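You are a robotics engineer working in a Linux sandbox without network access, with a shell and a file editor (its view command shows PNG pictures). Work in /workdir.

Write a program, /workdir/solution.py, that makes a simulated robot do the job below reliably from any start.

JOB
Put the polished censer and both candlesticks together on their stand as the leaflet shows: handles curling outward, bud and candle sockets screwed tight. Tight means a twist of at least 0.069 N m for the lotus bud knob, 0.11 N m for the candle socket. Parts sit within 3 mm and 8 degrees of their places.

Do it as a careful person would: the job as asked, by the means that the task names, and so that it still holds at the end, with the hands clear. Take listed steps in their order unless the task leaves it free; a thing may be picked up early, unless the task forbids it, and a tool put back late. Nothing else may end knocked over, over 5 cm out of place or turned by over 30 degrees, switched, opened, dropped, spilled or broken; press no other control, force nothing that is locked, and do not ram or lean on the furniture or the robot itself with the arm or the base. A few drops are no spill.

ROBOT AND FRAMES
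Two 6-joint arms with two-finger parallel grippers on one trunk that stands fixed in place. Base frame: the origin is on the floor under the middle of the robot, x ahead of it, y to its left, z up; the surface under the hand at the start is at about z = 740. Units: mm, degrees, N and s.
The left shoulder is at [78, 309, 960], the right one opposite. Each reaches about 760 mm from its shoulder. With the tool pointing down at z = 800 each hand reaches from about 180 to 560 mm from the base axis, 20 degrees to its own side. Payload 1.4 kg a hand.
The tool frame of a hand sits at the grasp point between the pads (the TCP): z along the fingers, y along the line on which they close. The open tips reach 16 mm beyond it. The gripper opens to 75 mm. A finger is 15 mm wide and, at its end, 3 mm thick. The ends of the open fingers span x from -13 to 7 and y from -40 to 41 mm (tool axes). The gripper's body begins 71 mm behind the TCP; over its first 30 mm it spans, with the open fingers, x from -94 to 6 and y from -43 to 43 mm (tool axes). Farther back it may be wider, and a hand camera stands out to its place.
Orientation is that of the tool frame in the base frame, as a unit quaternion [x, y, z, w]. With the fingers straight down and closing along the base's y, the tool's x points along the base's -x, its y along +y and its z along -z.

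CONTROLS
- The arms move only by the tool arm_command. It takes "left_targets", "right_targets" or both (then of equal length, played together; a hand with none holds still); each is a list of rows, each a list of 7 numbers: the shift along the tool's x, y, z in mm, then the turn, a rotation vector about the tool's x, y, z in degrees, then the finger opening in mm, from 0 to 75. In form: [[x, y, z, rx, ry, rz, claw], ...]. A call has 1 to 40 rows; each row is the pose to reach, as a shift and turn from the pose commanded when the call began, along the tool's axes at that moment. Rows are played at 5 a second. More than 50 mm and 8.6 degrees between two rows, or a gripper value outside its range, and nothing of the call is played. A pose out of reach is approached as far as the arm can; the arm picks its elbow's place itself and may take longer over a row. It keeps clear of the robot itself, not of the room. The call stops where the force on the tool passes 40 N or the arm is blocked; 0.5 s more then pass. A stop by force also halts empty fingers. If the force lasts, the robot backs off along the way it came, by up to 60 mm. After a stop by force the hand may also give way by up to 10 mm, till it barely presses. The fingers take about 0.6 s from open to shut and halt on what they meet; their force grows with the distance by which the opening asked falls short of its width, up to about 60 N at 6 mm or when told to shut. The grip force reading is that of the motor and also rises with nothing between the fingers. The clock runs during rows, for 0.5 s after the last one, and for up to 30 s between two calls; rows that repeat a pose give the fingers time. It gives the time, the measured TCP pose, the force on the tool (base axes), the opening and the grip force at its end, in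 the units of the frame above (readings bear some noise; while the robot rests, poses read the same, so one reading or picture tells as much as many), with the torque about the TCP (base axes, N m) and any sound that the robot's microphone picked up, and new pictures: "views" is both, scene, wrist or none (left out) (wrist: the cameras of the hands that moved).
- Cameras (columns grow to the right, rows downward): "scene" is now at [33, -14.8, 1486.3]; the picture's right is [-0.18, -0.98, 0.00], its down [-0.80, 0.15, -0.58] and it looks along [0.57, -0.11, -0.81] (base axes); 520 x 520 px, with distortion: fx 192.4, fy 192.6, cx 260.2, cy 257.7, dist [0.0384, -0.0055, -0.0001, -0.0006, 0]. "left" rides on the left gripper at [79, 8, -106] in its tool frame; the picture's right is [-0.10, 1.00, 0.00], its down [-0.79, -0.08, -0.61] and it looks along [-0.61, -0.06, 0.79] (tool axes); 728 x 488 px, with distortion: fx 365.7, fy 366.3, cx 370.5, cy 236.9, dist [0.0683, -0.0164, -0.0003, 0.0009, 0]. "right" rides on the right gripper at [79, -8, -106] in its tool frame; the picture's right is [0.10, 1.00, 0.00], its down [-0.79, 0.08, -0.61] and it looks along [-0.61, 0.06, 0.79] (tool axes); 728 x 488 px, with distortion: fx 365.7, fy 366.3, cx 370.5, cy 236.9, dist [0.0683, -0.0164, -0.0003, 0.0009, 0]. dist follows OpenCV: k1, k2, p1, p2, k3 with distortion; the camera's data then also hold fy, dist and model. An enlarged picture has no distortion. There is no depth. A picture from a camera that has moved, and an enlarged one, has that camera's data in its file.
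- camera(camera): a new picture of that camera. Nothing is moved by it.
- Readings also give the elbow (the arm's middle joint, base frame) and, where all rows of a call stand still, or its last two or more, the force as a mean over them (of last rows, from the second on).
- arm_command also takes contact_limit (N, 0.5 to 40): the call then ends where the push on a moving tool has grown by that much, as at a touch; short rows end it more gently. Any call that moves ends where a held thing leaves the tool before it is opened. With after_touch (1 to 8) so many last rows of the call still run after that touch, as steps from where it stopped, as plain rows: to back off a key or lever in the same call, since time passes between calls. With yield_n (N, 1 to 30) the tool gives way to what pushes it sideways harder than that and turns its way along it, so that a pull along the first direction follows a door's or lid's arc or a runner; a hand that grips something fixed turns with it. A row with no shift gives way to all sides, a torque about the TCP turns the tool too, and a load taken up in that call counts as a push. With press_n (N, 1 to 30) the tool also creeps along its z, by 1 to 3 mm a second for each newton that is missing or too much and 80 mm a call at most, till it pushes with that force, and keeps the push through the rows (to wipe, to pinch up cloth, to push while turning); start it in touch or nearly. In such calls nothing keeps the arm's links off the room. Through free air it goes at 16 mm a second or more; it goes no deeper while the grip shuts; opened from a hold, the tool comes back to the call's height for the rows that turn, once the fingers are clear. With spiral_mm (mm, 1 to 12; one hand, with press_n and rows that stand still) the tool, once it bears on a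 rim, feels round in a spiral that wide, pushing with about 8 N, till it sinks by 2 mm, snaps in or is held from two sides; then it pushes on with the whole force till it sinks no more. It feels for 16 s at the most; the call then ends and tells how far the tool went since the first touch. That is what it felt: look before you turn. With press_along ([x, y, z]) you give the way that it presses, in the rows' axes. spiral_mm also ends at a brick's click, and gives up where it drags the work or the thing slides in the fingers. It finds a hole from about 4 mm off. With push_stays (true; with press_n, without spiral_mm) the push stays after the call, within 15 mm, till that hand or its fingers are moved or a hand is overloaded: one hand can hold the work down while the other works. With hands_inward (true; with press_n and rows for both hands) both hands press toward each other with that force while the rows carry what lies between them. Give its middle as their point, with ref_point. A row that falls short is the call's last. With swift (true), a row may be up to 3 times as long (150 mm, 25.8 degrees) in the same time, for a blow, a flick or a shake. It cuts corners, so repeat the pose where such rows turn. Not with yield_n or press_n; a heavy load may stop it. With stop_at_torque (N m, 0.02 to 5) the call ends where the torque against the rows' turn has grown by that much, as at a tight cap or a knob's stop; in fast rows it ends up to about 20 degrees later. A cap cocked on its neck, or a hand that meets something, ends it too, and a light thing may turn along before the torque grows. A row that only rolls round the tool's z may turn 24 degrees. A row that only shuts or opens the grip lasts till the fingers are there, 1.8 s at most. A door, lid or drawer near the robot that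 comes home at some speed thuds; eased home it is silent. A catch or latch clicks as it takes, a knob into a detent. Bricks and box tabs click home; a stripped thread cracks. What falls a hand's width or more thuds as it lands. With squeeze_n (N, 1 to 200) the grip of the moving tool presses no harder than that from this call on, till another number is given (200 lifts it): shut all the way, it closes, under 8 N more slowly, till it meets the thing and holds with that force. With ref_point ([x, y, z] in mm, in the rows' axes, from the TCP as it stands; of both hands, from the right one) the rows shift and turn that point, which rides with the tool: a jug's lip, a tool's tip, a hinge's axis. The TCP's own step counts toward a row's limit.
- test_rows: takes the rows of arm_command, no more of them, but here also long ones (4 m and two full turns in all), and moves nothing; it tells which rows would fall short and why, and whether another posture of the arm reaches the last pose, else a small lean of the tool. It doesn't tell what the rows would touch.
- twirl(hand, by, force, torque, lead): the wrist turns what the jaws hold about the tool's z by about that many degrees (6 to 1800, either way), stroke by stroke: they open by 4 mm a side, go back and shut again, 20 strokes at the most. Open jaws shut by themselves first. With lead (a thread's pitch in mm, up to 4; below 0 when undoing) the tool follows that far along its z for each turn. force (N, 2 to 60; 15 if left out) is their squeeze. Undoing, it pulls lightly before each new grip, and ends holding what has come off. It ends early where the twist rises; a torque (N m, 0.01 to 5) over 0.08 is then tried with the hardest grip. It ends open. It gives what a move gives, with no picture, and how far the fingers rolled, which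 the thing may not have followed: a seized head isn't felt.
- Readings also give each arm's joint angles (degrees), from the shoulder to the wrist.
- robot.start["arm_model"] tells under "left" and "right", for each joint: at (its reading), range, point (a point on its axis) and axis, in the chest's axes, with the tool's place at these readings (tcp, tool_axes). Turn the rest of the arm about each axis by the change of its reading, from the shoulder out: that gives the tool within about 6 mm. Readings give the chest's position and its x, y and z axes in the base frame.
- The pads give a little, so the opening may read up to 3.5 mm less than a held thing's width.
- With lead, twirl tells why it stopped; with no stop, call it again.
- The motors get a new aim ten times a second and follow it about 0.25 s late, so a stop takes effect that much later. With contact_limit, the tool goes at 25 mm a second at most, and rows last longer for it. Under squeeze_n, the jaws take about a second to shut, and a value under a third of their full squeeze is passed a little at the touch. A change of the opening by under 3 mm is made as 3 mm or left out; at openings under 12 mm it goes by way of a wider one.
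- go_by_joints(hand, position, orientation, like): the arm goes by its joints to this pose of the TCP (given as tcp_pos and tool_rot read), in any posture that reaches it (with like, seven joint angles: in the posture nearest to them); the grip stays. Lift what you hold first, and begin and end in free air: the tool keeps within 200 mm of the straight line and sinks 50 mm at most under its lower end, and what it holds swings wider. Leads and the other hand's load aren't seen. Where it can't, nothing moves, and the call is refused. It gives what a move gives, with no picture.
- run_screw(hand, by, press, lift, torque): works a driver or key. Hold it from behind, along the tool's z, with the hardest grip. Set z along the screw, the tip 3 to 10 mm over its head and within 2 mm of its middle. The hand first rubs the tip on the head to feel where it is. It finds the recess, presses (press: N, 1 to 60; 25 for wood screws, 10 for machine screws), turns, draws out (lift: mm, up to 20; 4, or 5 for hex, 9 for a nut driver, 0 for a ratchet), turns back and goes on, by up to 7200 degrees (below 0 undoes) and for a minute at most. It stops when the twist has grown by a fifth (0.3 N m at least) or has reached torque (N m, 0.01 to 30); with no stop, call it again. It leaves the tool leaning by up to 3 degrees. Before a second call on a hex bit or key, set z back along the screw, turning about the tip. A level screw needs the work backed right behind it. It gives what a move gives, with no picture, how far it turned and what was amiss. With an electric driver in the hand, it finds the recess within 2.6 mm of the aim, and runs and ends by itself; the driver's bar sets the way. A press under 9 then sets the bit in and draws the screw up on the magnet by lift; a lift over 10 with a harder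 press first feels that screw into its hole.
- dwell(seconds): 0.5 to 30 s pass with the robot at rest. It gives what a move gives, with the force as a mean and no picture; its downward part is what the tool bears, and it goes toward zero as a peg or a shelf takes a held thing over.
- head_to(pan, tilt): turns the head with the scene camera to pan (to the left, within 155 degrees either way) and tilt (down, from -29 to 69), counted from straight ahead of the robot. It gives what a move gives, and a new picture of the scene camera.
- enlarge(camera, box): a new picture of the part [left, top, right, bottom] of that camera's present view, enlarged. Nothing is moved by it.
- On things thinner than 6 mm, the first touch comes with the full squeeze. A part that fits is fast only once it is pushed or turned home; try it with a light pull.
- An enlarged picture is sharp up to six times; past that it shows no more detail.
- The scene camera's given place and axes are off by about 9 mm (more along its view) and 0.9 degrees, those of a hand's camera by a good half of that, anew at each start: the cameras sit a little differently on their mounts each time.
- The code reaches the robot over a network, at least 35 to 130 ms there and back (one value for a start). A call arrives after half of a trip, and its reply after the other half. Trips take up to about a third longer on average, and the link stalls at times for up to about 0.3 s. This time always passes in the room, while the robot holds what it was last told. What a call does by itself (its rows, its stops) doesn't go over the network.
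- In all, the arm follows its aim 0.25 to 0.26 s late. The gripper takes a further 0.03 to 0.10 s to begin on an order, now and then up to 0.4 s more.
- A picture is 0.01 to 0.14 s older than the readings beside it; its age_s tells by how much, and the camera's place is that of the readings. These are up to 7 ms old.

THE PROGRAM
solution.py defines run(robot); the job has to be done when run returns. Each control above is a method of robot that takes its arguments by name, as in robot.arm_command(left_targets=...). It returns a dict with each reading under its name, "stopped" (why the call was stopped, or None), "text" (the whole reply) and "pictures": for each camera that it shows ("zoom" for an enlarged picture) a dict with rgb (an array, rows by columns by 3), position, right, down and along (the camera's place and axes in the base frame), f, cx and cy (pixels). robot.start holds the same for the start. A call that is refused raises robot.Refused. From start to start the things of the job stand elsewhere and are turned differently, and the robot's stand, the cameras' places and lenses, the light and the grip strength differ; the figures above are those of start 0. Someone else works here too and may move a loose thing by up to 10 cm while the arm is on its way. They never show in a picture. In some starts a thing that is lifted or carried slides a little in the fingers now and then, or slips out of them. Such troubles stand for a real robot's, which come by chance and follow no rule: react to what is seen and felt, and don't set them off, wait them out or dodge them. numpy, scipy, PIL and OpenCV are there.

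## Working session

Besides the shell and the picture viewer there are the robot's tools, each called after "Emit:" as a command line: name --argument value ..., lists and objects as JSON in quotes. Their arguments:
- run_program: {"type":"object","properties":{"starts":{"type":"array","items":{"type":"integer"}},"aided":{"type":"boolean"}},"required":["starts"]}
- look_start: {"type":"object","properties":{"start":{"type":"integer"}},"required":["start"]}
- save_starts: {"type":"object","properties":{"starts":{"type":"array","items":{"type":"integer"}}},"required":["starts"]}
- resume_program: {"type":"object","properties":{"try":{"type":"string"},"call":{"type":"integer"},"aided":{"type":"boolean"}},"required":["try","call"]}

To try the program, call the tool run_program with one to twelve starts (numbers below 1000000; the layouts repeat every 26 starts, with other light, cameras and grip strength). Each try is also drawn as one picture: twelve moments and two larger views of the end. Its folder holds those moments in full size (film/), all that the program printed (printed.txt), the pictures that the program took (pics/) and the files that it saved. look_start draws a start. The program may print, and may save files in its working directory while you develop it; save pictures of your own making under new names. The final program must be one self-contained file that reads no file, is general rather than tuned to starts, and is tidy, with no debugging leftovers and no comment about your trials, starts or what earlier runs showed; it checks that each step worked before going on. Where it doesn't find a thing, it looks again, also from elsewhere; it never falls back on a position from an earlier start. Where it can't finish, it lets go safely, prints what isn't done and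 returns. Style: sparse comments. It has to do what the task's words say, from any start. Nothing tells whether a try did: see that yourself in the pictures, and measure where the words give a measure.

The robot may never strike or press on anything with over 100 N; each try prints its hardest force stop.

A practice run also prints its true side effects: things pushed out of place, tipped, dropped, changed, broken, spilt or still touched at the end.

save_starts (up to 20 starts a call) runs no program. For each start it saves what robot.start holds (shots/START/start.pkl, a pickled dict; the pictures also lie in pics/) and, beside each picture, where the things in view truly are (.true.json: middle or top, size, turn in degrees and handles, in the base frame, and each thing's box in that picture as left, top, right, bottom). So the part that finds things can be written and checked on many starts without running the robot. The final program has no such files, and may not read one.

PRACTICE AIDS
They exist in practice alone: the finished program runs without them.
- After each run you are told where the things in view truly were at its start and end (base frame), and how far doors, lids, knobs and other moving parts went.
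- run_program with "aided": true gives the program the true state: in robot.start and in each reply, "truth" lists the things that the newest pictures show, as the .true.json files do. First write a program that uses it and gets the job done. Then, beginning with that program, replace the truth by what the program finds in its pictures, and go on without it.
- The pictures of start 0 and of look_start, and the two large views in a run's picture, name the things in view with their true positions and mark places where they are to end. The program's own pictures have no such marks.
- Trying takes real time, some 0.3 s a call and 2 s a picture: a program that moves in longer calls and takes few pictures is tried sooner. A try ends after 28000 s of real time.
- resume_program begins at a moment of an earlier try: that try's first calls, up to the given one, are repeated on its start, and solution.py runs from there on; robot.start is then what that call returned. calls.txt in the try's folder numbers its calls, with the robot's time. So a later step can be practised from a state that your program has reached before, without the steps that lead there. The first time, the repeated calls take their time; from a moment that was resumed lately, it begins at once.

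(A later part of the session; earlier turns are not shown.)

```bash
cd /workdir; cat src/e_world.py
```

```text
# ---------------------------------------------------------------- the work place

def finger_hull():
    z = np.r_[16, 14:-51:-4.]
    back = np.interp(z, [-50, -38, -13, 14, 16], [-95, -59, -29, -9.1, -4.6])
    front, outer = (np.interp(z, FINGER[:, 0], FINGER[:, i]) for i in (2, 4))
    grow = .06 * (16 - z)
    sides = np.full_like(z, 3.5), np.maximum(outer + 2 + grow, 4)
    return np.concatenate([np.c_[x, y, z] for x in (back - grow, (back + front) / 2, front + grow) for y in sides])


def box_hull(*spans):
    X = np.stack(np.meshgrid(*[np.linspace(a, b, int((b - a) / 22) + 2) for a, b in spans]), -1).reshape(-1, 3)
    return X[((X == X.min(0)) | (X == X.max(0))).any(1)]


FINGER_HULL = finger_hull()
HAND_HULL = np.r_[box_hull((-97, 8), (-50, 50), (-101, -71)), box_hull((-84, -4), (-40, 40), (-210, -120)),
                  box_hull((62, 95), (-22, 22), (-122, -92)), box_hull((10, 50), (-15, 15), (-130, -110))]


# Balls that cover the hand with its fingers open: x, y, z, radius.
HAND_BALLS = np.array([(x, side * y, z, r) for side in (1, -1) for x, y, z, r in (
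    (0, 35, 11, 14), (-10, 36, -24, 26), (1, 57, -56, 13), (-87, 55, -61, 15), (-51, 32, -57, 37), (-44, 0, -134, 35),
    (-44, 0, -198, 35), (85, 8, -123, 22), (79, 8, -106, 21))])
# The robot's base plate overhangs the table.
PLATE = np.array([(x, y, 857) for x, y in ((166, 480), (166, -480), (60, -480), (60, 480))])


def clear_of_robot(arm, q, room):
    """Whether the hand keeps off the base plate, the shoulders and the mast, truly and as the robot reckons."""
    x, y, z = np.moveaxis(apply(np.array([fk(arm.hand, q), arm.true(q)]), HAND_BALLS[:, :3]), -1, 0)
    plate = np.hypot(np.maximum(x - 160, 0), np.maximum(z - 860, 0))
    shoulder = norm([x - 60, abs(y) - 300, np.maximum(z - 1000, 0)], axis=0) - 62
    return (np.min([plate, shoulder, x - 10], 0) > HAND_BALLS[:, 3] + room).all((0, -1))


class Relief:
    """The height of whatever stands on the table."""
    CELL, CORNER, SIZE = 2, np.array([-200, -1000]), np.array([700, 1000])

    def __init__(self, things):
        height = np.full(self.SIZE, TABLE, np.float32)
        for thing in things:
            X = apply(thing.T, thing.shape.skin)
            if thing.kind == 'leaflet':
                X = np.concatenate([X + d for d in product((-10, -6, 6, 10), (-10, -6, 6, 10), [10])])
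            np.maximum.at(height, self.cells(X), X[:, 2])
        self.fine = cv2.dilate(height, np.ones((3, 3)))
        self.bare = cv2.erode(self.fine, np.ones((3, 3)))
        self.coarse = cv2.dilate(height, cv2.getStructuringElement(cv2.MORPH_ELLIPSE, (15, 15)))

    def cells(self, X):
        at = ((X[..., :2] - self.CORNER) / self.CELL).astype(np.int32).clip(0, self.SIZE - 1)
        return at[..., 0], at[..., 1]

    def above(self, X, height):
        return (X[..., 2] - height[self.cells(X)]).min(-1)

    def under_fingers(self, tools, gap, slack=False):
        X = FINGER_HULL + np.multiply.outer(gap, [[0, .5, 0]])
        return self.above(apply(tools, np.concatenate([X, X * [1, -1, 1]], -2)), self.bare if slack else self.fine)

    def under_hand(self, tools):
        return self.above(apply(tools, HAND_HULL), self.coarse)


def parked(arm):
    return np.array([62. * arm.side, 0, 105, 70, 0, 0])


class Bench:
    """The things on the table, and the two arms that look at them and move among them."""

    def __init__(self, robot):
        self.robot, self.things, self.rng = robot, [], np.random.default_rng(0)
        self.arms = [Arm(robot, hand) for hand in SIDE]
        self.scene_error, self.top = None, None
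        self.setbacks, self.lost_at = 0, np.array([450, 0, TABLE])

    def all(self, kind):
        return [t for t in self.things if t.kind == kind]

    def relief(self, without=()):
        return Relief([t for t in self.things if t not in without and all(t is not a.held for a in self.arms)])

    def on_top(self, X, border):
        return all(cv2.pointPolygonTest(self.top, (float(x), float(y)), True) > border for x, y in X[:, :2])

    def carry(self, thing, T):
        """Puts a thing at T, together with all that rests on it."""
        change = T @ inv(thing.T)
        for other in self.things:
            if thing in other.chain():
                other.T = change @ other.T

    def settle(self):
        """Draws each seated part back toward its seat, so that the errors of fits do not add up."""
        for thing in sorted(self.things, key=lambda t: len(t.chain())):
            if thing.base:
                self.carry(thing, nudge(thing.T, SETTLING * between(thing.T, thing.base.T @ thing.place)))

    def missing(self, *kinds):
        return [kind for kind in kinds if len(self.all(kind)) < NEEDED[kind]]

    def forget(self, thing):
        self.lost_at = thing.centre
        self.things = [t for t in self.things if thing not in t.chain()]

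    # ------------------------------------------------------------ moving

    def other(self, arm):
        return self.arms[arm is self.arms[0]]

    def travel(self, arm, goal):
        """Goes to these joint angles over everything on the table."""
        self.park(self.other(arm))
        self.swing(arm, goal)

    def swing(self, arm, goal):
        relief = self.relief()
        X = FINGER_HULL + [0, arm.gap / 2, 0]
        X = np.r_[X, X * [1, -1, 1], HAND_HULL]
        if arm.held:
            X = np.r_[X, apply(arm.grip, arm.held.shape.rough)]
        # A foot may slide down by the length of its rod.
        room = 60 if arm.held and arm.held.kind == 'foot' else 22
        near = norm(between(arm.tool, arm.true(goal)) * [1, 1, 0, 2, 2, 2]) < 25
        for level in range(760, 1200, 15):
            via = []
            for q in arm.q, goal:
                rise = max(0, level - apply(arm.true(q), X)[:, 2].min())
                high = arm.solve(shift(z=rise) @ arm.true(q))
                if margin(high) < 0 or high[2] < min(q[2], 30) - .1:
                    high = (q + np.array([0, -1, 0, 1, 0, 0]) * rise / 7).clip(LO + 2, HI - 2)
                via.append(high)
            path = np.linspace(*via, 60)
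            if near or (relief.above(apply(arm.true(path), X), relief.coarse).min() > room
                        and (level > 880 or clear_of_robot(arm, path, 0).all())):
                break
        corners = np.array([arm.q, *via, goal])
        steps = between(arm.true(corners[:-1]), arm.true(corners[1:]))
        effort = np.max([norm(steps[:, :3], axis=1) / 32, norm(steps[:, 3:], axis=1) / 6.5,
                         abs(np.diff(corners, axis=0)).max(1) / 6.5], 0) * [1.6, 1, 1.6] + 1e-3
        at = np.r_[0, np.cumsum(effort)]
        n = int(at[-1]) + 4
        pace = np.cumsum(np.minimum(np.minimum(np.arange(n) + 1, n - np.arange(n)), 4) ** 1.5)
        arm.follow(np.array([np.interp(pace / pace[-1] * at[-1], at, joint) for joint in corners.T]).T)
        arm.sync()

    def slide(self, arm, T, step=8):
        """Moves the tool along a straight line, slowing down at its end."""
        start = arm.tool
        d = between(start, T)
        n = int(max(norm(d[:3]), 2 * norm(d[3:])) / step * 1.5) + 2
        path = arm.solve(np.array([nudge(start, d * u) for u in 1 - np.linspace(1, 0, n + 1)[1:] ** 1.6]))
        if margin(path).min() < 0:
            raise Trouble(f'the {arm.hand} arm cannot reach that far')
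        arm.follow(path)

    def withdraw(self, arm, rise):
        if margin(arm.solve(shift(z=np.linspace(0, rise, 6)) @ arm.tool)).min() > .5:
            self.slide(arm, shift(z=rise) @ arm.tool, 12)
        else:
            up = np.array([0, -1, 0, 1, 0, 0]) * rise / 7
            arm.follow(np.linspace(arm.q, (arm.q + up).clip(LO + 1, HI - 1), int(rise / 10) + 3)[1:])

    def park(self, *arms):
        for arm in arms:
            if norm(arm.q - parked(arm)) > 10:
                self.swing(arm, parked(arm))

    # ------------------------------------------------------------ looking

    def scene_view(self):
        whole = View(self.robot.head_to(pan=0, tilt=55)['pictures']['scene'])
        u = whole.project(np.array([(x, y, TABLE) for x in (170, 930) for y in (-620, 620)]))
        lo, hi = np.maximum(u.min(0), 0), np.minimum(u.max(0), whole.size)
        cuts = [np.linspace(a, b, int((b - a) / whole.f / .5) + 2) for a, b in zip(lo, hi)]
        boxes_ = [[max(x0 - 3, 0), max(y0 - 3, 0), x1 + 3, y1 + 3] for (x0, x1), (y0, y1) in
                  product(*[zip(c, c[1:]) for c in cuts])]
        view = View(stitch([self.robot.enlarge(camera='scene', box=[min(int(v), 520) for v in box])['pictures']['zoom']
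                            for box in boxes_]))
        view.valid &= cv2.fillConvexPoly(np.ones(view.valid.shape, np.uint8), view.project(PLATE).astype(np.int32), 0) > 0
        return view

    def survey(self):
        """Checks the known things with the scene camera and looks for the missing ones."""
        self.park(*self.arms)
        self.settle()
        view = self.scene_view()
        given = view.T
        if self.scene_error is None:
            self.things = find(view, [])
            cov, scatter = spread([6, 6, 9, .9, .9, .9]), 15
        else:
            view.T, cov, scatter = given @ self.scene_error, spread([2, 2, 2, .2, .2, .2]), 2
        known = [t for t in self.things if t.kind != 'leaflet']
        for thing in known:
            thing.cov = None if thing.base else level_cov(scatter, 3)
        fit(view, known, self.all('leaflet'), cov, (8, 4, 3, 3))
        self.scene_error = inv(given) @ view.T
        for thing in known:
            if thing.home and thing.base:
                self.inspect(view, thing)
            elif thing.seen > 30 and not present(thing):
                self.follow_up(view, thing)
        self.things += find(view, self.things)
        blue = cv2.morphologyEx(view.mask('table'), cv2.MORPH_OPEN, np.ones((25, 25)))
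        corners = [view.on_level(u, TABLE)[:2] for u in cv2.convexHull(cv2.findNonZero(blue))[:, 0]]
        self.top = np.array(corners, np.float32)
        return view

    def inspect(self, view, thing):
        """Checks that the uppermost part of a stack is still there, and fully down."""
        free = Body(thing.shape, thing.T, spread([.4, .4, 3, 2, 2, 2]))
        fit(view, [free], [t for t in self.things if t is not thing], reach=(10, 6, 3, 2))
        note('inspect', thing.kind, round(thing.seen), thing.score, thing.contrast, free.score, between(thing.T, free.T).round(1))
        if thing.seen > 100 and not any(t.base is thing for t in self.things):
            if not present(free, .25):
                self.forget(thing)
            elif (free.T - thing.T)[2, 3] > 2.8 and free.score > thing.score + .1:
                thing.sit(thing.base, inv(thing.base.T) @ free.T)

    def follow_up(self, view, thing):
        """Forgets a thing that has gone, unless it is found nearby with its load."""
        group = [t for t in self.things if thing in t.chain()]
        others = [t for t in self.things if t not in group]
        if len(group) > 1:
            d = search(view, group, others, level_cov(45, 12), thing.centre, self.rng)
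            self.carry(thing, nudge(thing.T, d, thing.centre))
            thing.cov = level_cov(5, 3)
            fit(view, group, others, reach=(10, 5, 3))
        if not present(thing):
            self.forget(thing)

    def look(self, arm, sought=None):
        """Takes a picture and fits the camera and the things to it; the sought thing may be farther off."""
        T, cov = arm.camera()
        view = View(self.robot.camera(camera=arm.hand)['pictures'][arm.hand], T)
        hand, far_hand = arm.bodies(), self.other(arm).bodies()
        things = [t for t in self.things if t not in hand + far_hand and t.kind != 'leaflet']
        self.settle()
        for thing in things:
            thing.score = thing.seen = thing.contrast = 0
        things = [t for t in things if len(outline(view, t, [], 20, view.f * .1).u)]
        view.trusted = False
        if not things:
            return view
        ahead = np.array([T[:3, 3] + 200 * T[:3, 2]])
        J = pixel_rates(view, Outline(ahead[[0, 0]], None, np.eye(2), None, None), T[:3, 3])
        if np.sqrt(np.diag(J @ cov @ J.T).max()) > view.f / 70:
            view.T = nudge(T, -search(view, things, hand, cov, T[:3, 3], self.rng))
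        before = {t: t.T for t in things}
        for thing in things:
            thing.cov = level_cov(*PLAY.get(thing.kind, (.25, 1)) if thing.base else (1.3, 1.2))
        for body in hand:
            body.T = view.T @ inv(T) @ body.T
        if sought in things and not sought.base:
            sought.cov = level_cov(2.5, 8 if tilt(sought.T) > 30 else 2)
            others = [t for t in things + hand if t is not sought]
            d = search(view, [sought], others, sought.cov, sought.centre, self.rng)
            sought.T = nudge(sought.T, d, sought.centre)
        cov = fit(view, things, hand + far_hand + self.all('leaflet'), cov, (14, 8, 4, 2.5, 2))
        view.trusted = sum(t.seen * (t.score + .25 * t.contrast - .47) for t in things) > 20
        for thing in things:
            if not (view.trusted and (thing.base or present(thing))):
                thing.T = before[thing]
        if view.trusted:
            arm.learn(view.T, cov[:6, :6])
        view.T = arm.tool @ arm.mount
        return view

    def fit_held(self, arm, view, reach, guesses, cov):
        """The held thing as the picture shows it, starting from each of these guesses."""
        thing, tool, pivot = arm.held, arm.tool, np.eye(6)
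        pivot[:3, 3:] = np.radians(np.cross(apply(tool, arm.grip[:3, 3]) - apply(tool, PAD), np.eye(3)))
        bodies = [Body(thing.shape, T, pivot @ cov @ pivot.T) for T in guesses]
        for body in bodies:
            fit(view, [body], [t for t in self.things + arm.bodies() if t is not thing], reach=reach)
            body.worth = body.seen * (body.score - .3)
        return max(bodies, key=lambda b: b.worth)

    def look_at_held(self, arm, view):
        """Fits the held thing to the picture of its own hand; it may have slid in the fingers."""
        tool, turning = arm.tool, arm.held.kind != 'handle'
        reach = np.array([14, 8, 4, 2, 1]) * (view.f / view.local(arm.held.centre)[2] / 2.6) ** .5 + 1
        guesses = slides(arm, turning)
        best = self.fit_held(arm, view, reach, guesses[:1], spread((.9, .4, .9, 1, 1.5, 1), tool))
        sliding = spread((1, .4, 1, 1.5, 4 if turning else 1, 1.5), tool) + spread((0, 0, 3, 0, 0, 0))
        slid = self.fit_held(arm, view, reach, guesses[:1 if best.score > .5 + .1 * turning else None], sliding)
        note('fits', best.worth, best.score, between(arm.gripped, inv(tool) @ best.T).round(1), slid.worth, slid.score, between(arm.gripped, inv(tool) @ slid.T).round(1))
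        if slid.seen > 110 and slid.worth > 1.25 * max(best.worth, 0) + 12:
            best, arm.gripped = slid, inv(tool) @ slid.T
        arm.held.T, arm.grip = best.T, inv(tool) @ best.T
        return best.score > .3 or best.seen < 110

    def viewpoint(self, arm, seat, doubt):
        """Joint angles from which the other hand's camera does most to settle the doubt about the held part's place."""
        helper, relief, held = self.other(arm), self.relief(), arm.tool @ arm.grip
        mouth = apply(seat.pose, np.array([0, 0, seat.depth + 3]))
        way, height, far, roll, aside, up = self.rng.uniform((0, 17, 220, -80, -30, 10), (360, 52, 540, 80, 30, 26), (12000, 6)).T
        eyes = shift(*mouth) @ rz(way) @ ry(height) @ shift(-far) @ ry(90) @ rz(90 + roll) @ ry(aside) @ rx(-up)
        tools, eyes = eyes @ inv(helper.mount), eyes[:, :3, 3]
        q, left = helper.solve(tools), inv(inv(doubt) + sight_info(eyes - mouth))
        cost = 6 * np.sqrt(left[:, 0, 0] + left[:, 1, 1]) + (15 / margin(q)) ** 2 + (15 / height) ** 2 + far / 400
        ok = np.flatnonzero(margin(q) > 4)
        ok = ok[clear_of_robot(helper, q[ok], 15) & (relief.under_fingers(tools[ok], 75) > 35) & (relief.under_hand(tools[ok]) > 35)]
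        for body, X in product(set(self.things + arm.bodies()) - {arm.held}, [mouth, *apply(held, np.array([(0, 0, 3), (0, 0, 13)]))]):
            ok = ok[~body.shape.hides(body.T, eyes[ok], X)]
        busy = skeleton(arm.hand, np.array([arm.q, arm.solve(shift(*(seat.pose - held)[:3, 3]) @ arm.tool)]))[:, None, None]
        for i in ok[np.argsort(cost[ok])]:
            path = np.linspace([helper.q, parked(helper)], q[i], 9)[1:].reshape(-1, 6)
            if (norm(skeleton(helper.hand, path)[:, :, None] - busy, axis=-1) > GIRTH + GIRTH[:, None]).all():
                note('viewpoint', helper.hand, len(ok), wrap(way[i] - yaw(arm.tool) - 90, 180), height[i], far[i], q[i].round(), np.sqrt(np.diag(left[i])))
                return q[i]
        return None

    def watch(self, arm, seat):
        """Measures the held part against its seat with the other hand's camera, from two sides if it can."""
        helper, doubt, watching = self.other(arm), spread((2, 1, 2, 0, 0, 0), arm.tool)[:3, :3], False
        for _ in range(2):
            q = self.viewpoint(arm, seat, doubt)
            if q is not None:
                helper.opening, poses = 75, [t.T for t in self.things]
                self.swing(helper, q)
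                trusted = self.look(helper).trusted
                for thing, T in zip(self.things, poses):
                    thing.T = T
                if watching := trusted and self.look_across(arm, seat, doubt):
                    doubt = inv(inv(doubt) + sight_info((helper.tool @ helper.mount - arm.held.T)[:3, 3]))
        return watching

    def look_across(self, arm, seat, doubt=np.eye(3)):
        """Corrects the held part's place by how it stands to its seat in the other hand's enlarged picture."""
        helper, held = self.other(arm), arm.tool @ arm.grip
        T, hands = helper.tool @ helper.mount, arm.bodies() + helper.bodies()
        x, y, z = apply(inv(T), apply(held, np.array([0, 0, 10])))
        centre, half = (370, 237) + 366 * np.array([x, y]) / z, 366 * 65 / z
        box = np.r_[centre - half, centre + half].clip(0, (728, 488) * 2)
        view = View(self.robot.enlarge(camera=helper.hand, box=box.astype(int).tolist())['pictures']['zoom'], T)
        reach = np.array([4, 2.4, 1.2, .6, .4]) * view.f / z
        stack = [t for t in self.things if t is not arm.held and seat.base in t.chain()]
        for thing in stack:
            thing.cov = None
        fit(view, stack, hands, spread((1.5, 1.5, .5, .1, .1, .1), T), reach)
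        mouth = seat.base.shape.around(apply(seat.T, np.array([0, 0, seat.depth])), arm.held.shape.hi[1] + 12)
        mouth, coarse, found = Body(mouth, seat.base.T), view.T, []
        for x, y in product((-1.6, 0, 1.6), repeat=2):
            view.T = coarse @ shift(x, y)
            fit(view, [mouth], stack + hands, spread((1, 1, .1, .01, .01, .01), T), reach[2:])
            found.append((mouth.score - .02 * norm((view.T - coarse)[:3, 3]), view.T))
        score, view.T = max(found, key=lambda pair: pair[0])
        if score < .35:
            view.T = coarse
        info = sight_info((view.T - held)[:3, 3])
        cov = block_diag(18 * info / info.trace() + np.eye(3) / 1e3, spread((0, 0, 0, .7, 2.5, .7), arm.tool)[3:, 3:])
        best = self.fit_held(arm, view, reach, [held], cov)
        if best.score < .45:
            best = self.fit_held(arm, view, reach, [held, *slides(arm, True)], cov)
        d = between(held, best.T)
        d[:3] = inv(inv(doubt) + info) @ info @ d[:3]
        note('across', seat.base.score, score, best.score, round(best.seen), between(T, coarse)[:3].round(1), between(coarse, view.T)[:3].round(1), 'd', (d.reshape(2, 3) @ held[:3, :3]).ravel().round(1), across=(view, stack + [best], arm))
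        if sound := (score > .35 or seat.base.score > .2) and best.score > .35:
            arm.grip = inv(arm.tool) @ nudge(held, d)
        return sound

    def calibrate(self, arm):
        """Looks at the table from several postures till the arm's errors are known."""
        centre = np.median([t.centre for t in self.things], 0) - ROOT[arm.hand][:3, 3]
        toward, mounted, good = np.degrees(np.arctan2(centre[1], centre[0])), False, 0
        relief = self.relief()
        for swing, reach, height, heading, lean in ((0, 240, 940, 0, 0), (12, 330, 910, -35, 8), (-8, 330, 900, 40, 8),
                                                    (5, 400, 890, 0, 22), (25, 260, 920, -20, 0),
                                                    (-20, 260, 930, 20, -5), (0, 200, 980, 0, -8)):
            T = shift(*ROOT[arm.hand][:2, 3]) @ rz(toward + swing * arm.side) @ shift(reach, 0, height)
            T = T @ rz(heading * arm.side) @ ry(180 - lean)
            if margin(arm.solve(T)) > 2 and min(relief.under_fingers(T, 75), relief.under_hand(T)) > 40:
                self.travel(arm, arm.solve(T))
                if not mounted:
                    mounted = arm.fit_mount(self.robot.enlarge(camera=arm.hand, box=[170, 130, 560, 390])['pictures']['zoom'])
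                good += mounted and self.look(arm).trusted
                if good == 4:
                    break
        if good < 2:
            raise Trouble(f'the {arm.hand} arm could not be calibrated')

    def hunt(self, kind):
        """Looks over the table with the hands' cameras till no thing of this kind is missing."""
        spots = sorted(product((300, 470, 640), range(-400, 401, 200)), key=lambda spot: norm(spot - self.lost_at[:2]))
        for i, (x, y) in enumerate([self.lost_at[:2]] * 4 + spots):
            arm = self.arms[i % 2 if i < 4 else int(y < 0)]
            toward, relief = np.degrees(np.arctan2(y - 300 * arm.side, x - 60)), self.relief()
            for lean, far in product((-25, -10, 5, 20)[::1 if i < 2 else -1], (290, 350)):
                camera = rz(toward + self.rng.uniform(-40, 40)) @ ry(180 - lean) @ arm.mount
                T = shift(x, y, TABLE) @ shift(*-camera[:3, 3]) @ camera @ shift(0, .25 * far, -far) @ inv(arm.mount)
                if (margin(arm.solve(T)) > 4 and clear_of_robot(arm, arm.solve(T), 15)
                        and min(relief.under_fingers(T, 75), relief.under_hand(T)) > 40):
                    arm.opening = 75
                    self.travel(arm, arm.solve(T))
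                    self.things += find(self.look(arm), self.things, arm.bodies())
                    break
            if not self.missing(kind):
                return
        raise Trouble(f'a {kind} cannot be found')


SETTLING = np.array([.4, .4, .4, .4, .4, .05])
PLAY = {'plinth': (.3, .6), 'bowl': (.5, 1.2), 'lid': (.4, 1), 'foot': (.45, 1), 'handle': (.6, 3)}


def sight_info(sight):
    """What a picture tells about the place of a point that lies so far, and that way, from its camera."""
    way = unit(sight)
    return (np.eye(3) - way[..., None] * way[..., None, :]) * (1500 / norm(sight, axis=-1)[..., None, None]) ** 2


def slipped(x, z, pitch):
    """A change of a thing's place between the pads."""
    return shift(*PAD + (x, 0, z)) @ ry(pitch) @ shift(*-PAD)


def slides(arm, turning):
    """Poses that the held part may have taken by sinking and turning between the pads, or lying nearer or farther."""
    tool, poses = arm.tool, []
    pad = apply(tool, PAD)
    top = apply(tool @ arm.gripped, arm.held.shape.corners)[:, 2].max()
    for sunk, pitch in product(np.arange(0, max(top - pad[2], 11), 5), (0, -10, 10) if turning else [0]):
        poses.append(shift(z=-sunk) @ tool @ slipped(0, 0, pitch) @ arm.gripped)
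    sight = unit(pad - apply(tool, arm.mount[:3, 3]))
    return poses + [shift(*depth * sight) @ poses[0] for depth in (-7, 7) if turning]


def present(thing, bar=.55):
    return thing.score + .5 * thing.contrast > bar
```

```bash
cd /workdir; cat src/f_plan.py
```

```text
# ---------------------------------------------------------------- choosing grasps

# For each part: how low the fingertips reach on it, and its width for each heading of the hand.
GRASPS = {'stand': (20.3, {-90: 52, 90: 52}), 'plinth': (15.5, {0: 48, 90: 66}),
          'bowl': (58.5, dict.fromkeys(range(0, 180, 15), 54)), 'lid': (7, {0: 56}), 'bud': (3.5, {0: 21}),
          'handle': (22, {0: 6, 180: 6, 90: 14, -90: 14}), 'foot': (42, {0: 6}), 'stem': (22, {0: 24}), 'dish': (3.5, {0: 56}),
          'socket': (8, {0: 22})}
WALL = shift(62.5)
KEEP_OFF = dict(foot=85, bowl=75, block=75, leaflet=0)
FINGERTIP = np.array([(6.1, 0, 14), (3.8, 0, 16), (-4.6, 0, 16), (-9.1, 0, 14)])
LAID = ROLLING | {'handle'}
SPARE, STOPOVER, EDGEWISE = 14, 5, 10


@cache
def grasps(kind):
    """Tool poses in the part's frame, by grasp and symmetric copy, and each grasp's width."""
    floor, widths = GRASPS[kind]
    found = []
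    for heading, lean in product(widths, range(-135, 140, 5)):
        edgewise = kind == 'handle' and heading % 180 > 0
        least = {'stand': -10, 'foot': -55}.get(kind, -35)
        if not (abs(lean) > 50 if edgewise else kind in LAID or least <= lean < 70):
            continue
        # The fingertips must not reach past the side on which the part may be lying.
        G = ry(180 - lean) @ shift(*-PAD)
        tip, way = apply(G, FINGERTIP), np.sign(lean) * (kind in LAID and abs(lean) > 25)
        back = way * max((way * tip[:, 0]).max() - (1.2 if edgewise else 4.7 if kind == 'handle' else 7.3), 0)
        G = rz(heading) @ shift(-back, 0, floor - 5 * edgewise - tip[:, 2].min()) @ G
        G = shift(2.2) @ G if kind == 'handle' else G
        found.append((WALL @ G if kind == 'stand' else G, widths[heading]))
    for a, b in product((0, 5, 10), (90, -90)) if kind in SCREWED else ():
        found.append((shift(*SHAPES[kind].mid) @ rz(a) @ rx(b) @ shift(*-PAD - (1, 0, 2.5)), SHAPES[kind].hi[2]))
    return symmetries(kind) @ np.array([G for G, _ in found])[:, None], np.array([width for _, width in found])


def opened(width):
    """How far the fingers open round a part."""
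    return np.minimum(width + np.minimum(SPARE, 1.5 * width), 75)


def lean_of(tools):
    return np.degrees(np.arctan2(-tools[..., 2, 0], -tools[..., 2, 2]))


def steep(tools, slack):
    return (tools[..., 2, 2] < -.4 + .04 * slack) & (abs(tools[..., 2, 1]) < .3 + .05 * slack)


def tool_costs(arm, tools, width, relief, rise, slack=False):
    """How awkward each tool pose is to reach from above; infinite where it cannot be done.

    Plans keep a reserve, which slack frees once the part is in the hand.
    """
    costs = np.full(tools.shape[:-2], np.inf)
    at = np.nonzero(steep(tools, slack))
    T, width = tools[at], np.broadcast_to(width, costs.shape)[at]
    q = arm.solve(np.array([T, shift(z=rise) @ T]))
    room, bend = margin(q).min(0), np.nan_to_num(q[..., 2]).min(0) - KINK
    ok = (room > 5 - 3 * slack) & (bend > 16 - 6 * slack)
    T, (q, raised), width, at = T[ok], q[:, ok], width[ok], tuple(i[ok] for i in at)
    cost = ((np.maximum(14 - room[ok], 0) / 6) ** 2 + (np.maximum(50 - bend[ok], 0) / 18) ** 2 + (q[:, 4] / 50) ** 2
            + (q[:, 5] / 110) ** 2 + ((lean_of(T) - 12) / 30) ** 2 + (T[:, 2, 1] / .2) ** 2)
    for i in np.array_split(np.arange(len(T)), 1 + len(T) // 1000) if len(T) else ():
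        shut, free, wide = (relief.under_fingers(T[i], gap, slack) for gap in
                            (width[i], opened(width[i]), width[i] + SPARE + 10))
        hand = relief.under_hand(T[i])
        clear = (np.minimum(shut, free) > 1.5 - 1.5 * slack) & (hand > 8 - 4 * slack)
        clear &= clear_of_robot(arm, np.array([q[i], raised[i]]), 8 - 7 * slack).all(0)
        cost[i] += np.where(clear, (np.maximum(25 - hand, 0) / 12) ** 2 + 2 * (wide < 1.5), np.inf)
    costs[at] = cost
    return costs


def headroom(kind, T):
    """How far above its grasp the hand is clear of a part."""
    shape = SHAPES[kind]
    return max(25, .7 * shape.radius) if (tilt(T) > 30).any() else shape.hi[2] - GRASPS[kind][0] + 16


def site_costs(bench, kind, T, relief, rise=None):
    """Costs of a part at T, or at each of several like poses, by arm, grasp and copy."""
    G, widths = grasps(kind)
    tools, rise = T[..., None, None, :, :] @ G, rise or headroom(kind, T)
    costs = np.min([np.stack([tool_costs(arm, tools, widths[:, None], relief, rise, slack) for arm in bench.arms], -3)
                    + 15 * slack for slack in {False, bench.setbacks > 1}], 0)
    if kind == 'handle':
        costs += EDGEWISE * (widths[:, None] > 6)
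    return costs + .4 * bench.setbacks * bench.rng.random(costs.shape[-3:])


def for_turning(costs):
    """Costs of the copies of a grasp as the middle of a stroke."""
    return np.mean([np.roll(costs, k, -1) for k in range(-2, 3)], 0)


def free_places(bench, kind, relief, barred, lying):
    """Poses in which a part could be set down on the table."""
    shape, places = SHAPES[kind], []
    radius = norm(shape.corners[:, :2], axis=1).max() + 12
    disc = radius * np.array([(0, 0, 0)] + [(r * np.cos(a), r * np.sin(a), 0) for r in (.5, 1) for a in np.arange(12) * .52])
    for x, y in product(np.arange(150, 600, 30), np.arange(-540, 541, 30)):
        X = disc + (x, y, TABLE)
        if relief.above(X, relief.coarse) > -1 and bench.on_top(X[:1], radius + 45) and not barred(kind, X[0]):
            places.append(shift(x, y))
    sides = FALLEN[kind][:1 if kind in ROUND else None] if lying else [np.eye(4)]
    ways = [rz(a) @ side for side in sides for a in range(0, 360 if lying or kind not in ROUND else 1, 30)]
    poses = [resting(kind, P @ R @ shift(*-shape.mid)) for P in places for R in ways]
    return np.array([poses[i] for i in bench.rng.permutation(len(poses))[:160]]).reshape(-1, 4, 4)


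def landings(arm, kind, grip, width, places, relief, slack=False):
    """Tool poses that set a held part down, by place, spin and slant, with their costs.

    A part that rights itself may be let go a little aslant, and any part a little above the table.
    """
    slants = np.arange(-15, 16, 5) if kind in ROLLING | {'foot'} else np.zeros(1)
    tools = (places[:, None] @ symmetries(kind) @ inv(grip) @ shift(*PAD))[:, :, None] @ ry(slants) @ shift(*-PAD)
    costs = np.full(tools.shape[:3], np.inf)
    at = np.nonzero(steep(tools, slack))
    low = apply(tools[at] @ grip, SHAPES[kind].corners[::3])[..., 2].min(-1)
    lift = (low + 2.5 - apply(tools[at], FINGERTIP)[..., 2].min(-1)).clip(0, 3)
    tools[at] = shift(z=TABLE - low + lift) @ tools[at]
    costs[at] = tool_costs(arm, tools[at], width, relief, 25, slack) + .3 * (slants[at[2]] / 5) ** 2 + .2 * lift
    return tools, costs


def seat_costs(bench, kind, seat):
    costs = site_costs(bench, kind, seat.pose, bench.relief([occupant(bench.things, seat)]), seat.depth + 25)
    if kind in SCREWED:
        costs = np.where(grasps(kind)[0][..., 2, 2] < -.72, for_turning(costs), np.inf)
    return 2 * costs.min(-1)


def near(stands, reserve=15, tools=np.zeros((0, 4, 4))):
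    """A test of whether a part is in the way of a stand, or of the hand, at one of these poses."""
    hull = apply(tools, np.r_[HAND_HULL, FINGER_HULL + (0, 37, 0), FINGER_HULL - (0, 41, 0)]).reshape(-1, 3)

    def barred(kind, X):
        local, size = abs(apply(inv(stands), X[None])[..., 0, :2]), SHAPES[kind].hi
        low = hull[hull[:, 2] < TABLE + size[2] + 10 + reserve]
        return ((local < SHAPES['stand'].hi[:2] + KEEP_OFF.get(kind, 55) + reserve).all(-1).any()
                or (norm((low - X)[:, :2], axis=1) < size[0] + 20 + reserve).any())
    return barred


def relief_at_turn(bench, thing):
    """The table as it will be when it is this part's turn, without the part."""
    built = bench.all('stand')
    for kind, (base, places, _) in STEPS.items():
        built += [Thing(kind, t.T @ T) for t in built if t.kind == base for T in places]
        if kind == thing.kind:
            break
    used = {t.kind for t in built} - {thing.kind}
    return Relief(built + [t for t in bench.things if t is not thing and t.kind not in used])


Move = namedtuple('Move', 'cost arm tool width places onward', defaults=(None, None))


def route(bench, thing, goal, barred, stopover=True):
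    """The first move of the best way to take a part to a goal, given as costs by arm and grasp.

    Without a goal, any place will do from which it can be taken later, upright if possible.
    """
    kind, relief = thing.kind, bench.relief([thing])
    start = site_costs(bench, kind, thing.T, relief)
    G, widths = grasps(kind)
    # The curl of an upright handle keeps the fingers from coming down on its edges.
    curl = np.where((widths > 6) & (kind == 'handle'), np.inf, 0)
    take = start.min(-1) + (curl if tilt(thing.T) < 30 else 0)

    def move(a, g, cost, *stop):
        return Move(take[a, g] + cost, bench.arms[a], G[g, start[a, g].argmin()], widths[g], *stop)

    total = take + (np.inf if goal is None else goal)
    a, g = np.unravel_index(total.argmin(), total.shape)
    best = move(a, g, np.inf if goal is None else goal[a, g])
    if best.cost < STOPOVER + 2 or not stopover:
        return best
    if kind == 'handle' and goal is not None:
        seats = [s for s in handle_stations(bench.things) if occupant(bench.things, s) in (None, thing)]
        there = site_costs(bench, kind, np.array([s.pose for s in seats]).reshape(-1, 4, 4), relief).min(-1)
        onward = STOPOVER + (there + curl + goal).min((1, 2))
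        hops = STOPOVER + (there[:, None] + curl + there).min((2, 3))
        for _ in range(2):
            onward = np.minimum(onward, (hops + onward).min(1, initial=np.inf))
        for seat, costs in zip(seats, there + onward[:, None, None]):
            a, g = np.unravel_index((take + costs).argmin(), take.shape)
            best = min(best, move(a, g, costs[a, g], seat), key=lambda m: m.cost)
        goal = np.minimum(goal, (there + onward[:, None, None]).min(0, initial=np.inf))
    for lying in [False] * (kind != 'handle') + [True] * (kind in LAID):
        if lying and (best.cost < 2 * STOPOVER + 5 or kind == 'handle' and thing.base):
            break
        places = free_places(bench, kind, relief, barred, lying)
        there = site_costs(bench, kind, places, relief_at_turn(bench, thing) if goal is None else relief).min(-1)
        if lying and kind in ROLLING:
            raising = abs(G[:, 0, 2, 2] + np.cos(np.radians(45))) < .05
            onward = 2 * STOPOVER + 4 + np.where(raising, there, np.inf).min((1, 2))
        else:
            onward = STOPOVER + (there + (0 if goal is None else goal)).min((1, 2))
        onward += norm(places[:, :2, 3] - thing.T[:2, 3], axis=1) / 250
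        places, onward = (x[np.argsort(onward)[:60]] for x in (places, onward))
        for a, g in zip(*np.nonzero(take + onward.min(initial=np.inf) < best.cost)):
            costs = landings(bench.arms[a], kind, inv(G[g, 0]), widths[g], places, relief)[1].min((1, 2)) + onward
            best = min(best, move(a, g, costs.min(), places, onward), key=lambda m: m.cost)
    return best


def next_move(bench, kind):
    """The part of this kind to take next, its move and the seat that it is meant for."""
    barred = near(bench.all('stand')[0].T)
    for seat in open_seats(bench.things, kind):
        goal = seat_costs(bench, kind, seat)
        loose = [t for t in bench.all(kind) if not t.home and occupant(bench.things, seat) in (None, t)]
        for stopover in False, True:
            moves = {t: route(bench, t, goal, barred, stopover) for t in loose}
            thing = min(moves, key=lambda t: moves[t].cost, default=None)
            if thing and moves[thing].cost < (np.inf if stopover else STOPOVER + 2):
                return thing, moves[thing], seat
    raise Trouble(f'no {kind} is within reach')


def rehearse(bench):
    """The cost of the hardest step, were the set built with the stand where it is."""
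    trial, worst = copy(bench), 0
    trial.things = [t for t in bench.things if t.home or t.kind in ('block', 'leaflet', 'handle')]
    for kind in STEPS:
        while seats := open_seats(trial.things, kind):
            seat = seats[0]
            cost = seat_costs(trial, kind, seat).min()
            if kind == 'handle' and any(not t.home for t in trial.all(kind)):
                try:
                    thing, move, seat = next_move(trial, kind)
                except Trouble:
                    return np.inf
                trial.things.remove(thing)
                cost = move.cost - 2 * STOPOVER
            part, worst = Thing(kind, seat.pose), max(worst, cost)
            part.base, part.home = seat.base, True
            trial.things.append(part)
    return worst


def stand_move(bench):
    """The next move toward a place for the stand at which each handle goes straight into its ear."""
    stand, loose = bench.all('stand')[0], loose_parts(bench)
    fixed, relief = bench.relief([stand, *loose]), bench.relief([stand])
    grid = product(range(340, 540, 20), range(-160, 161, 20), range(0, 180, 12))
    places = np.array([shift(x, y, TABLE) @ rz(a) for x, y, a in grid])
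    # A stand that lies aslant hides what it lies on.
    plan, taken = stand.shape.rough * [1.1, 1.35, 0], bench.relief(loose) if tilt(stand.T) > 1 else fixed
    places = places[[bench.on_top(apply(T, stand.shape.corners[:4]), 25)
                     and taken.above(apply(T, plan), taken.coarse) > -1 for T in places]]

    def costs(kind, T, rise=None):
        return site_costs(bench, kind, places @ T, fixed, rise).min(-1)

    def holding(T):
        return np.minimum(site_costs(bench, 'stand', T, relief), site_costs(bench, 'stand', T, fixed) + 3)

    take = np.min([site_costs(bench, 'handle', t.T, bench.relief([t, *loose])).min(-1) for t in bench.all('handle')], 0)
    total = sum((take.clip(0, 30) + 2 * costs('handle', shift(z=34) @ T, 60)).min((1, 2)) for T in STEPS['handle'][1])
    far = np.maximum(norm((places - stand.T)[:, :2, 3], axis=1) / 45, abs(wrap(yaw(places) - yaw(stand.T), 180)) / 27)
    total += 4 * (far > 1) + .2 * far + [3 * sum(near(T, 0)(t.kind, t.centre) for t in loose) for T in places]
    best, start = np.argsort(total)[:150], holding(stand.T)
    places, total = places[best], total[best]
    total += sum(costs('foot', shift(z=95) @ T, 30).min((1, 2)) for T in STEPS['foot'][1])
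    end = holding(places)
    total = total[:, None, None] + start.min(-1) + end.min(-1)
    if np.isinf(total.min(initial=np.inf)):
        raise Trouble('there is no better place for the stand')
    i, a, g = np.unravel_index(total.argmin(), total.shape)
    (G, widths), stands = grasps('stand'), np.array([stand.T, places[i]])
    tools = G[g, [start[a, g].argmin(), end[i, a, g].argmin()]]
    blocking = [t for t in loose if near(places[i], 0)(t.kind, t.centre)
                or np.isinf(tool_costs(bench.arms[a], stands @ tools, widths[g], Relief([t]), 25)).any()]
    if blocking:
        return clear_away(bench, blocking, near(stands, tools=stands @ tools))
    return stand, Move(total.min(), bench.arms[a], tools[0], widths[g], places[[i]], 0), None


def loose_parts(bench):
    return [t for t in bench.things if t.kind in STEPS and not t.base]


def clear_away(bench, things, barred):
    moves = {t: route(bench, t, None, barred) for t in things}
    thing = min(moves, key=lambda t: moves[t].cost, default=None)
    if not thing or np.isinf(moves[thing].cost):
        raise Trouble('nothing can be cleared away')
    return thing, moves[thing], None


def best_shove(bench, things):
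    """The part, the arm and the first and last tool pose of a push with shut fingers that brings it into the open."""
    options = []
    for thing, way in product(things, rz(np.arange(0, 360, 15))):
        X, ahead, rest = apply(thing.T, thing.shape.rough), way[:3, 0], bench.relief([thing])
        if any(rest.above(X + s * ahead, rest.bare) < -3 for s in (15, 30, 45)) or not bench.on_top(X + 45 * ahead, 40):
            continue
        low = X[X[:, 2] < X[:, 2].min() + 20]
        tip = low.mean(0) + ahead * ((low - low.mean(0)) @ ahead).min() - 14 * ahead
        tips = shift(*tip[:2], X[:, 2].min() + 5) @ way @ rz(np.arange(0, 360, 30))[:, None] @ ry(180 - np.arange(-20, 61, 10))
        path = np.array([shift(*s * ahead) @ tips @ shift(z=-16) for s in (0, 28, 56)])
        then = min(site_costs(bench, thing.kind, shift(*45 * ahead) @ thing.T, rest).min(), 30)
        for arm in bench.arms:
            costs = tool_costs(arm, path[0], 0, bench.relief(), 40, True) + tool_costs(arm, path, 0, rest, 40, True).max(0)
            costs += 3 * abs(tips[..., :3, 0] @ ahead)
            i, j = np.unravel_index(costs.argmin(), costs.shape)
            options.append((costs.min() + then, thing, arm, path[0, i, j], path[-1, i, j]))
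    cost, *shove = min(options, key=lambda option: option[0], default=[np.inf])
    if np.isinf(cost):
        raise Trouble('nothing can be pushed into the open')
    return shove


def hemmed_in(bench):
    """The loose parts that will be hard to get at once the set has grown beside them."""
    def cost(thing, relief):
        return site_costs(bench, thing.kind, thing.T, relief).min()

    return [t for t in loose_parts(bench) if t.lifts < 2 and near(bench.all('stand')[0].T, 120)(t.kind, t.centre)
            and cost(t, relief_at_turn(bench, t)) > cost(t, bench.relief([t])) + 8]


def with_room(bench, kind):
    """The next move for this kind of part or, where loose parts hinder it, a move that clears one of them away."""
    def without(things):
        trial = copy(bench)
        trial.things = [t for t in bench.things if t not in things]
        return next_move(trial, kind)

    with suppress(Trouble):
        return without([])
    hindering = [t for t in loose_parts(bench) if t.kind != kind]
    wanted, move, _ = without(hindering)
    for thing in sorted(hindering, key=lambda t: -norm(t.centre - wanted.centre)):
        if len(hindering) > 1:
            with suppress(Trouble):
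                move = without(set(hindering) - {thing})[1]
                hindering.remove(thing)
    in_the_way = near(bench.all('stand')[0].T, 40, wanted.T @ move.tool[None])
    return clear_away(bench, hindering, lambda kind, X: in_the_way(kind, X) or any(
        norm((t.centre - X)[:2]) < 90 * t.lifts for t in hindering))
```

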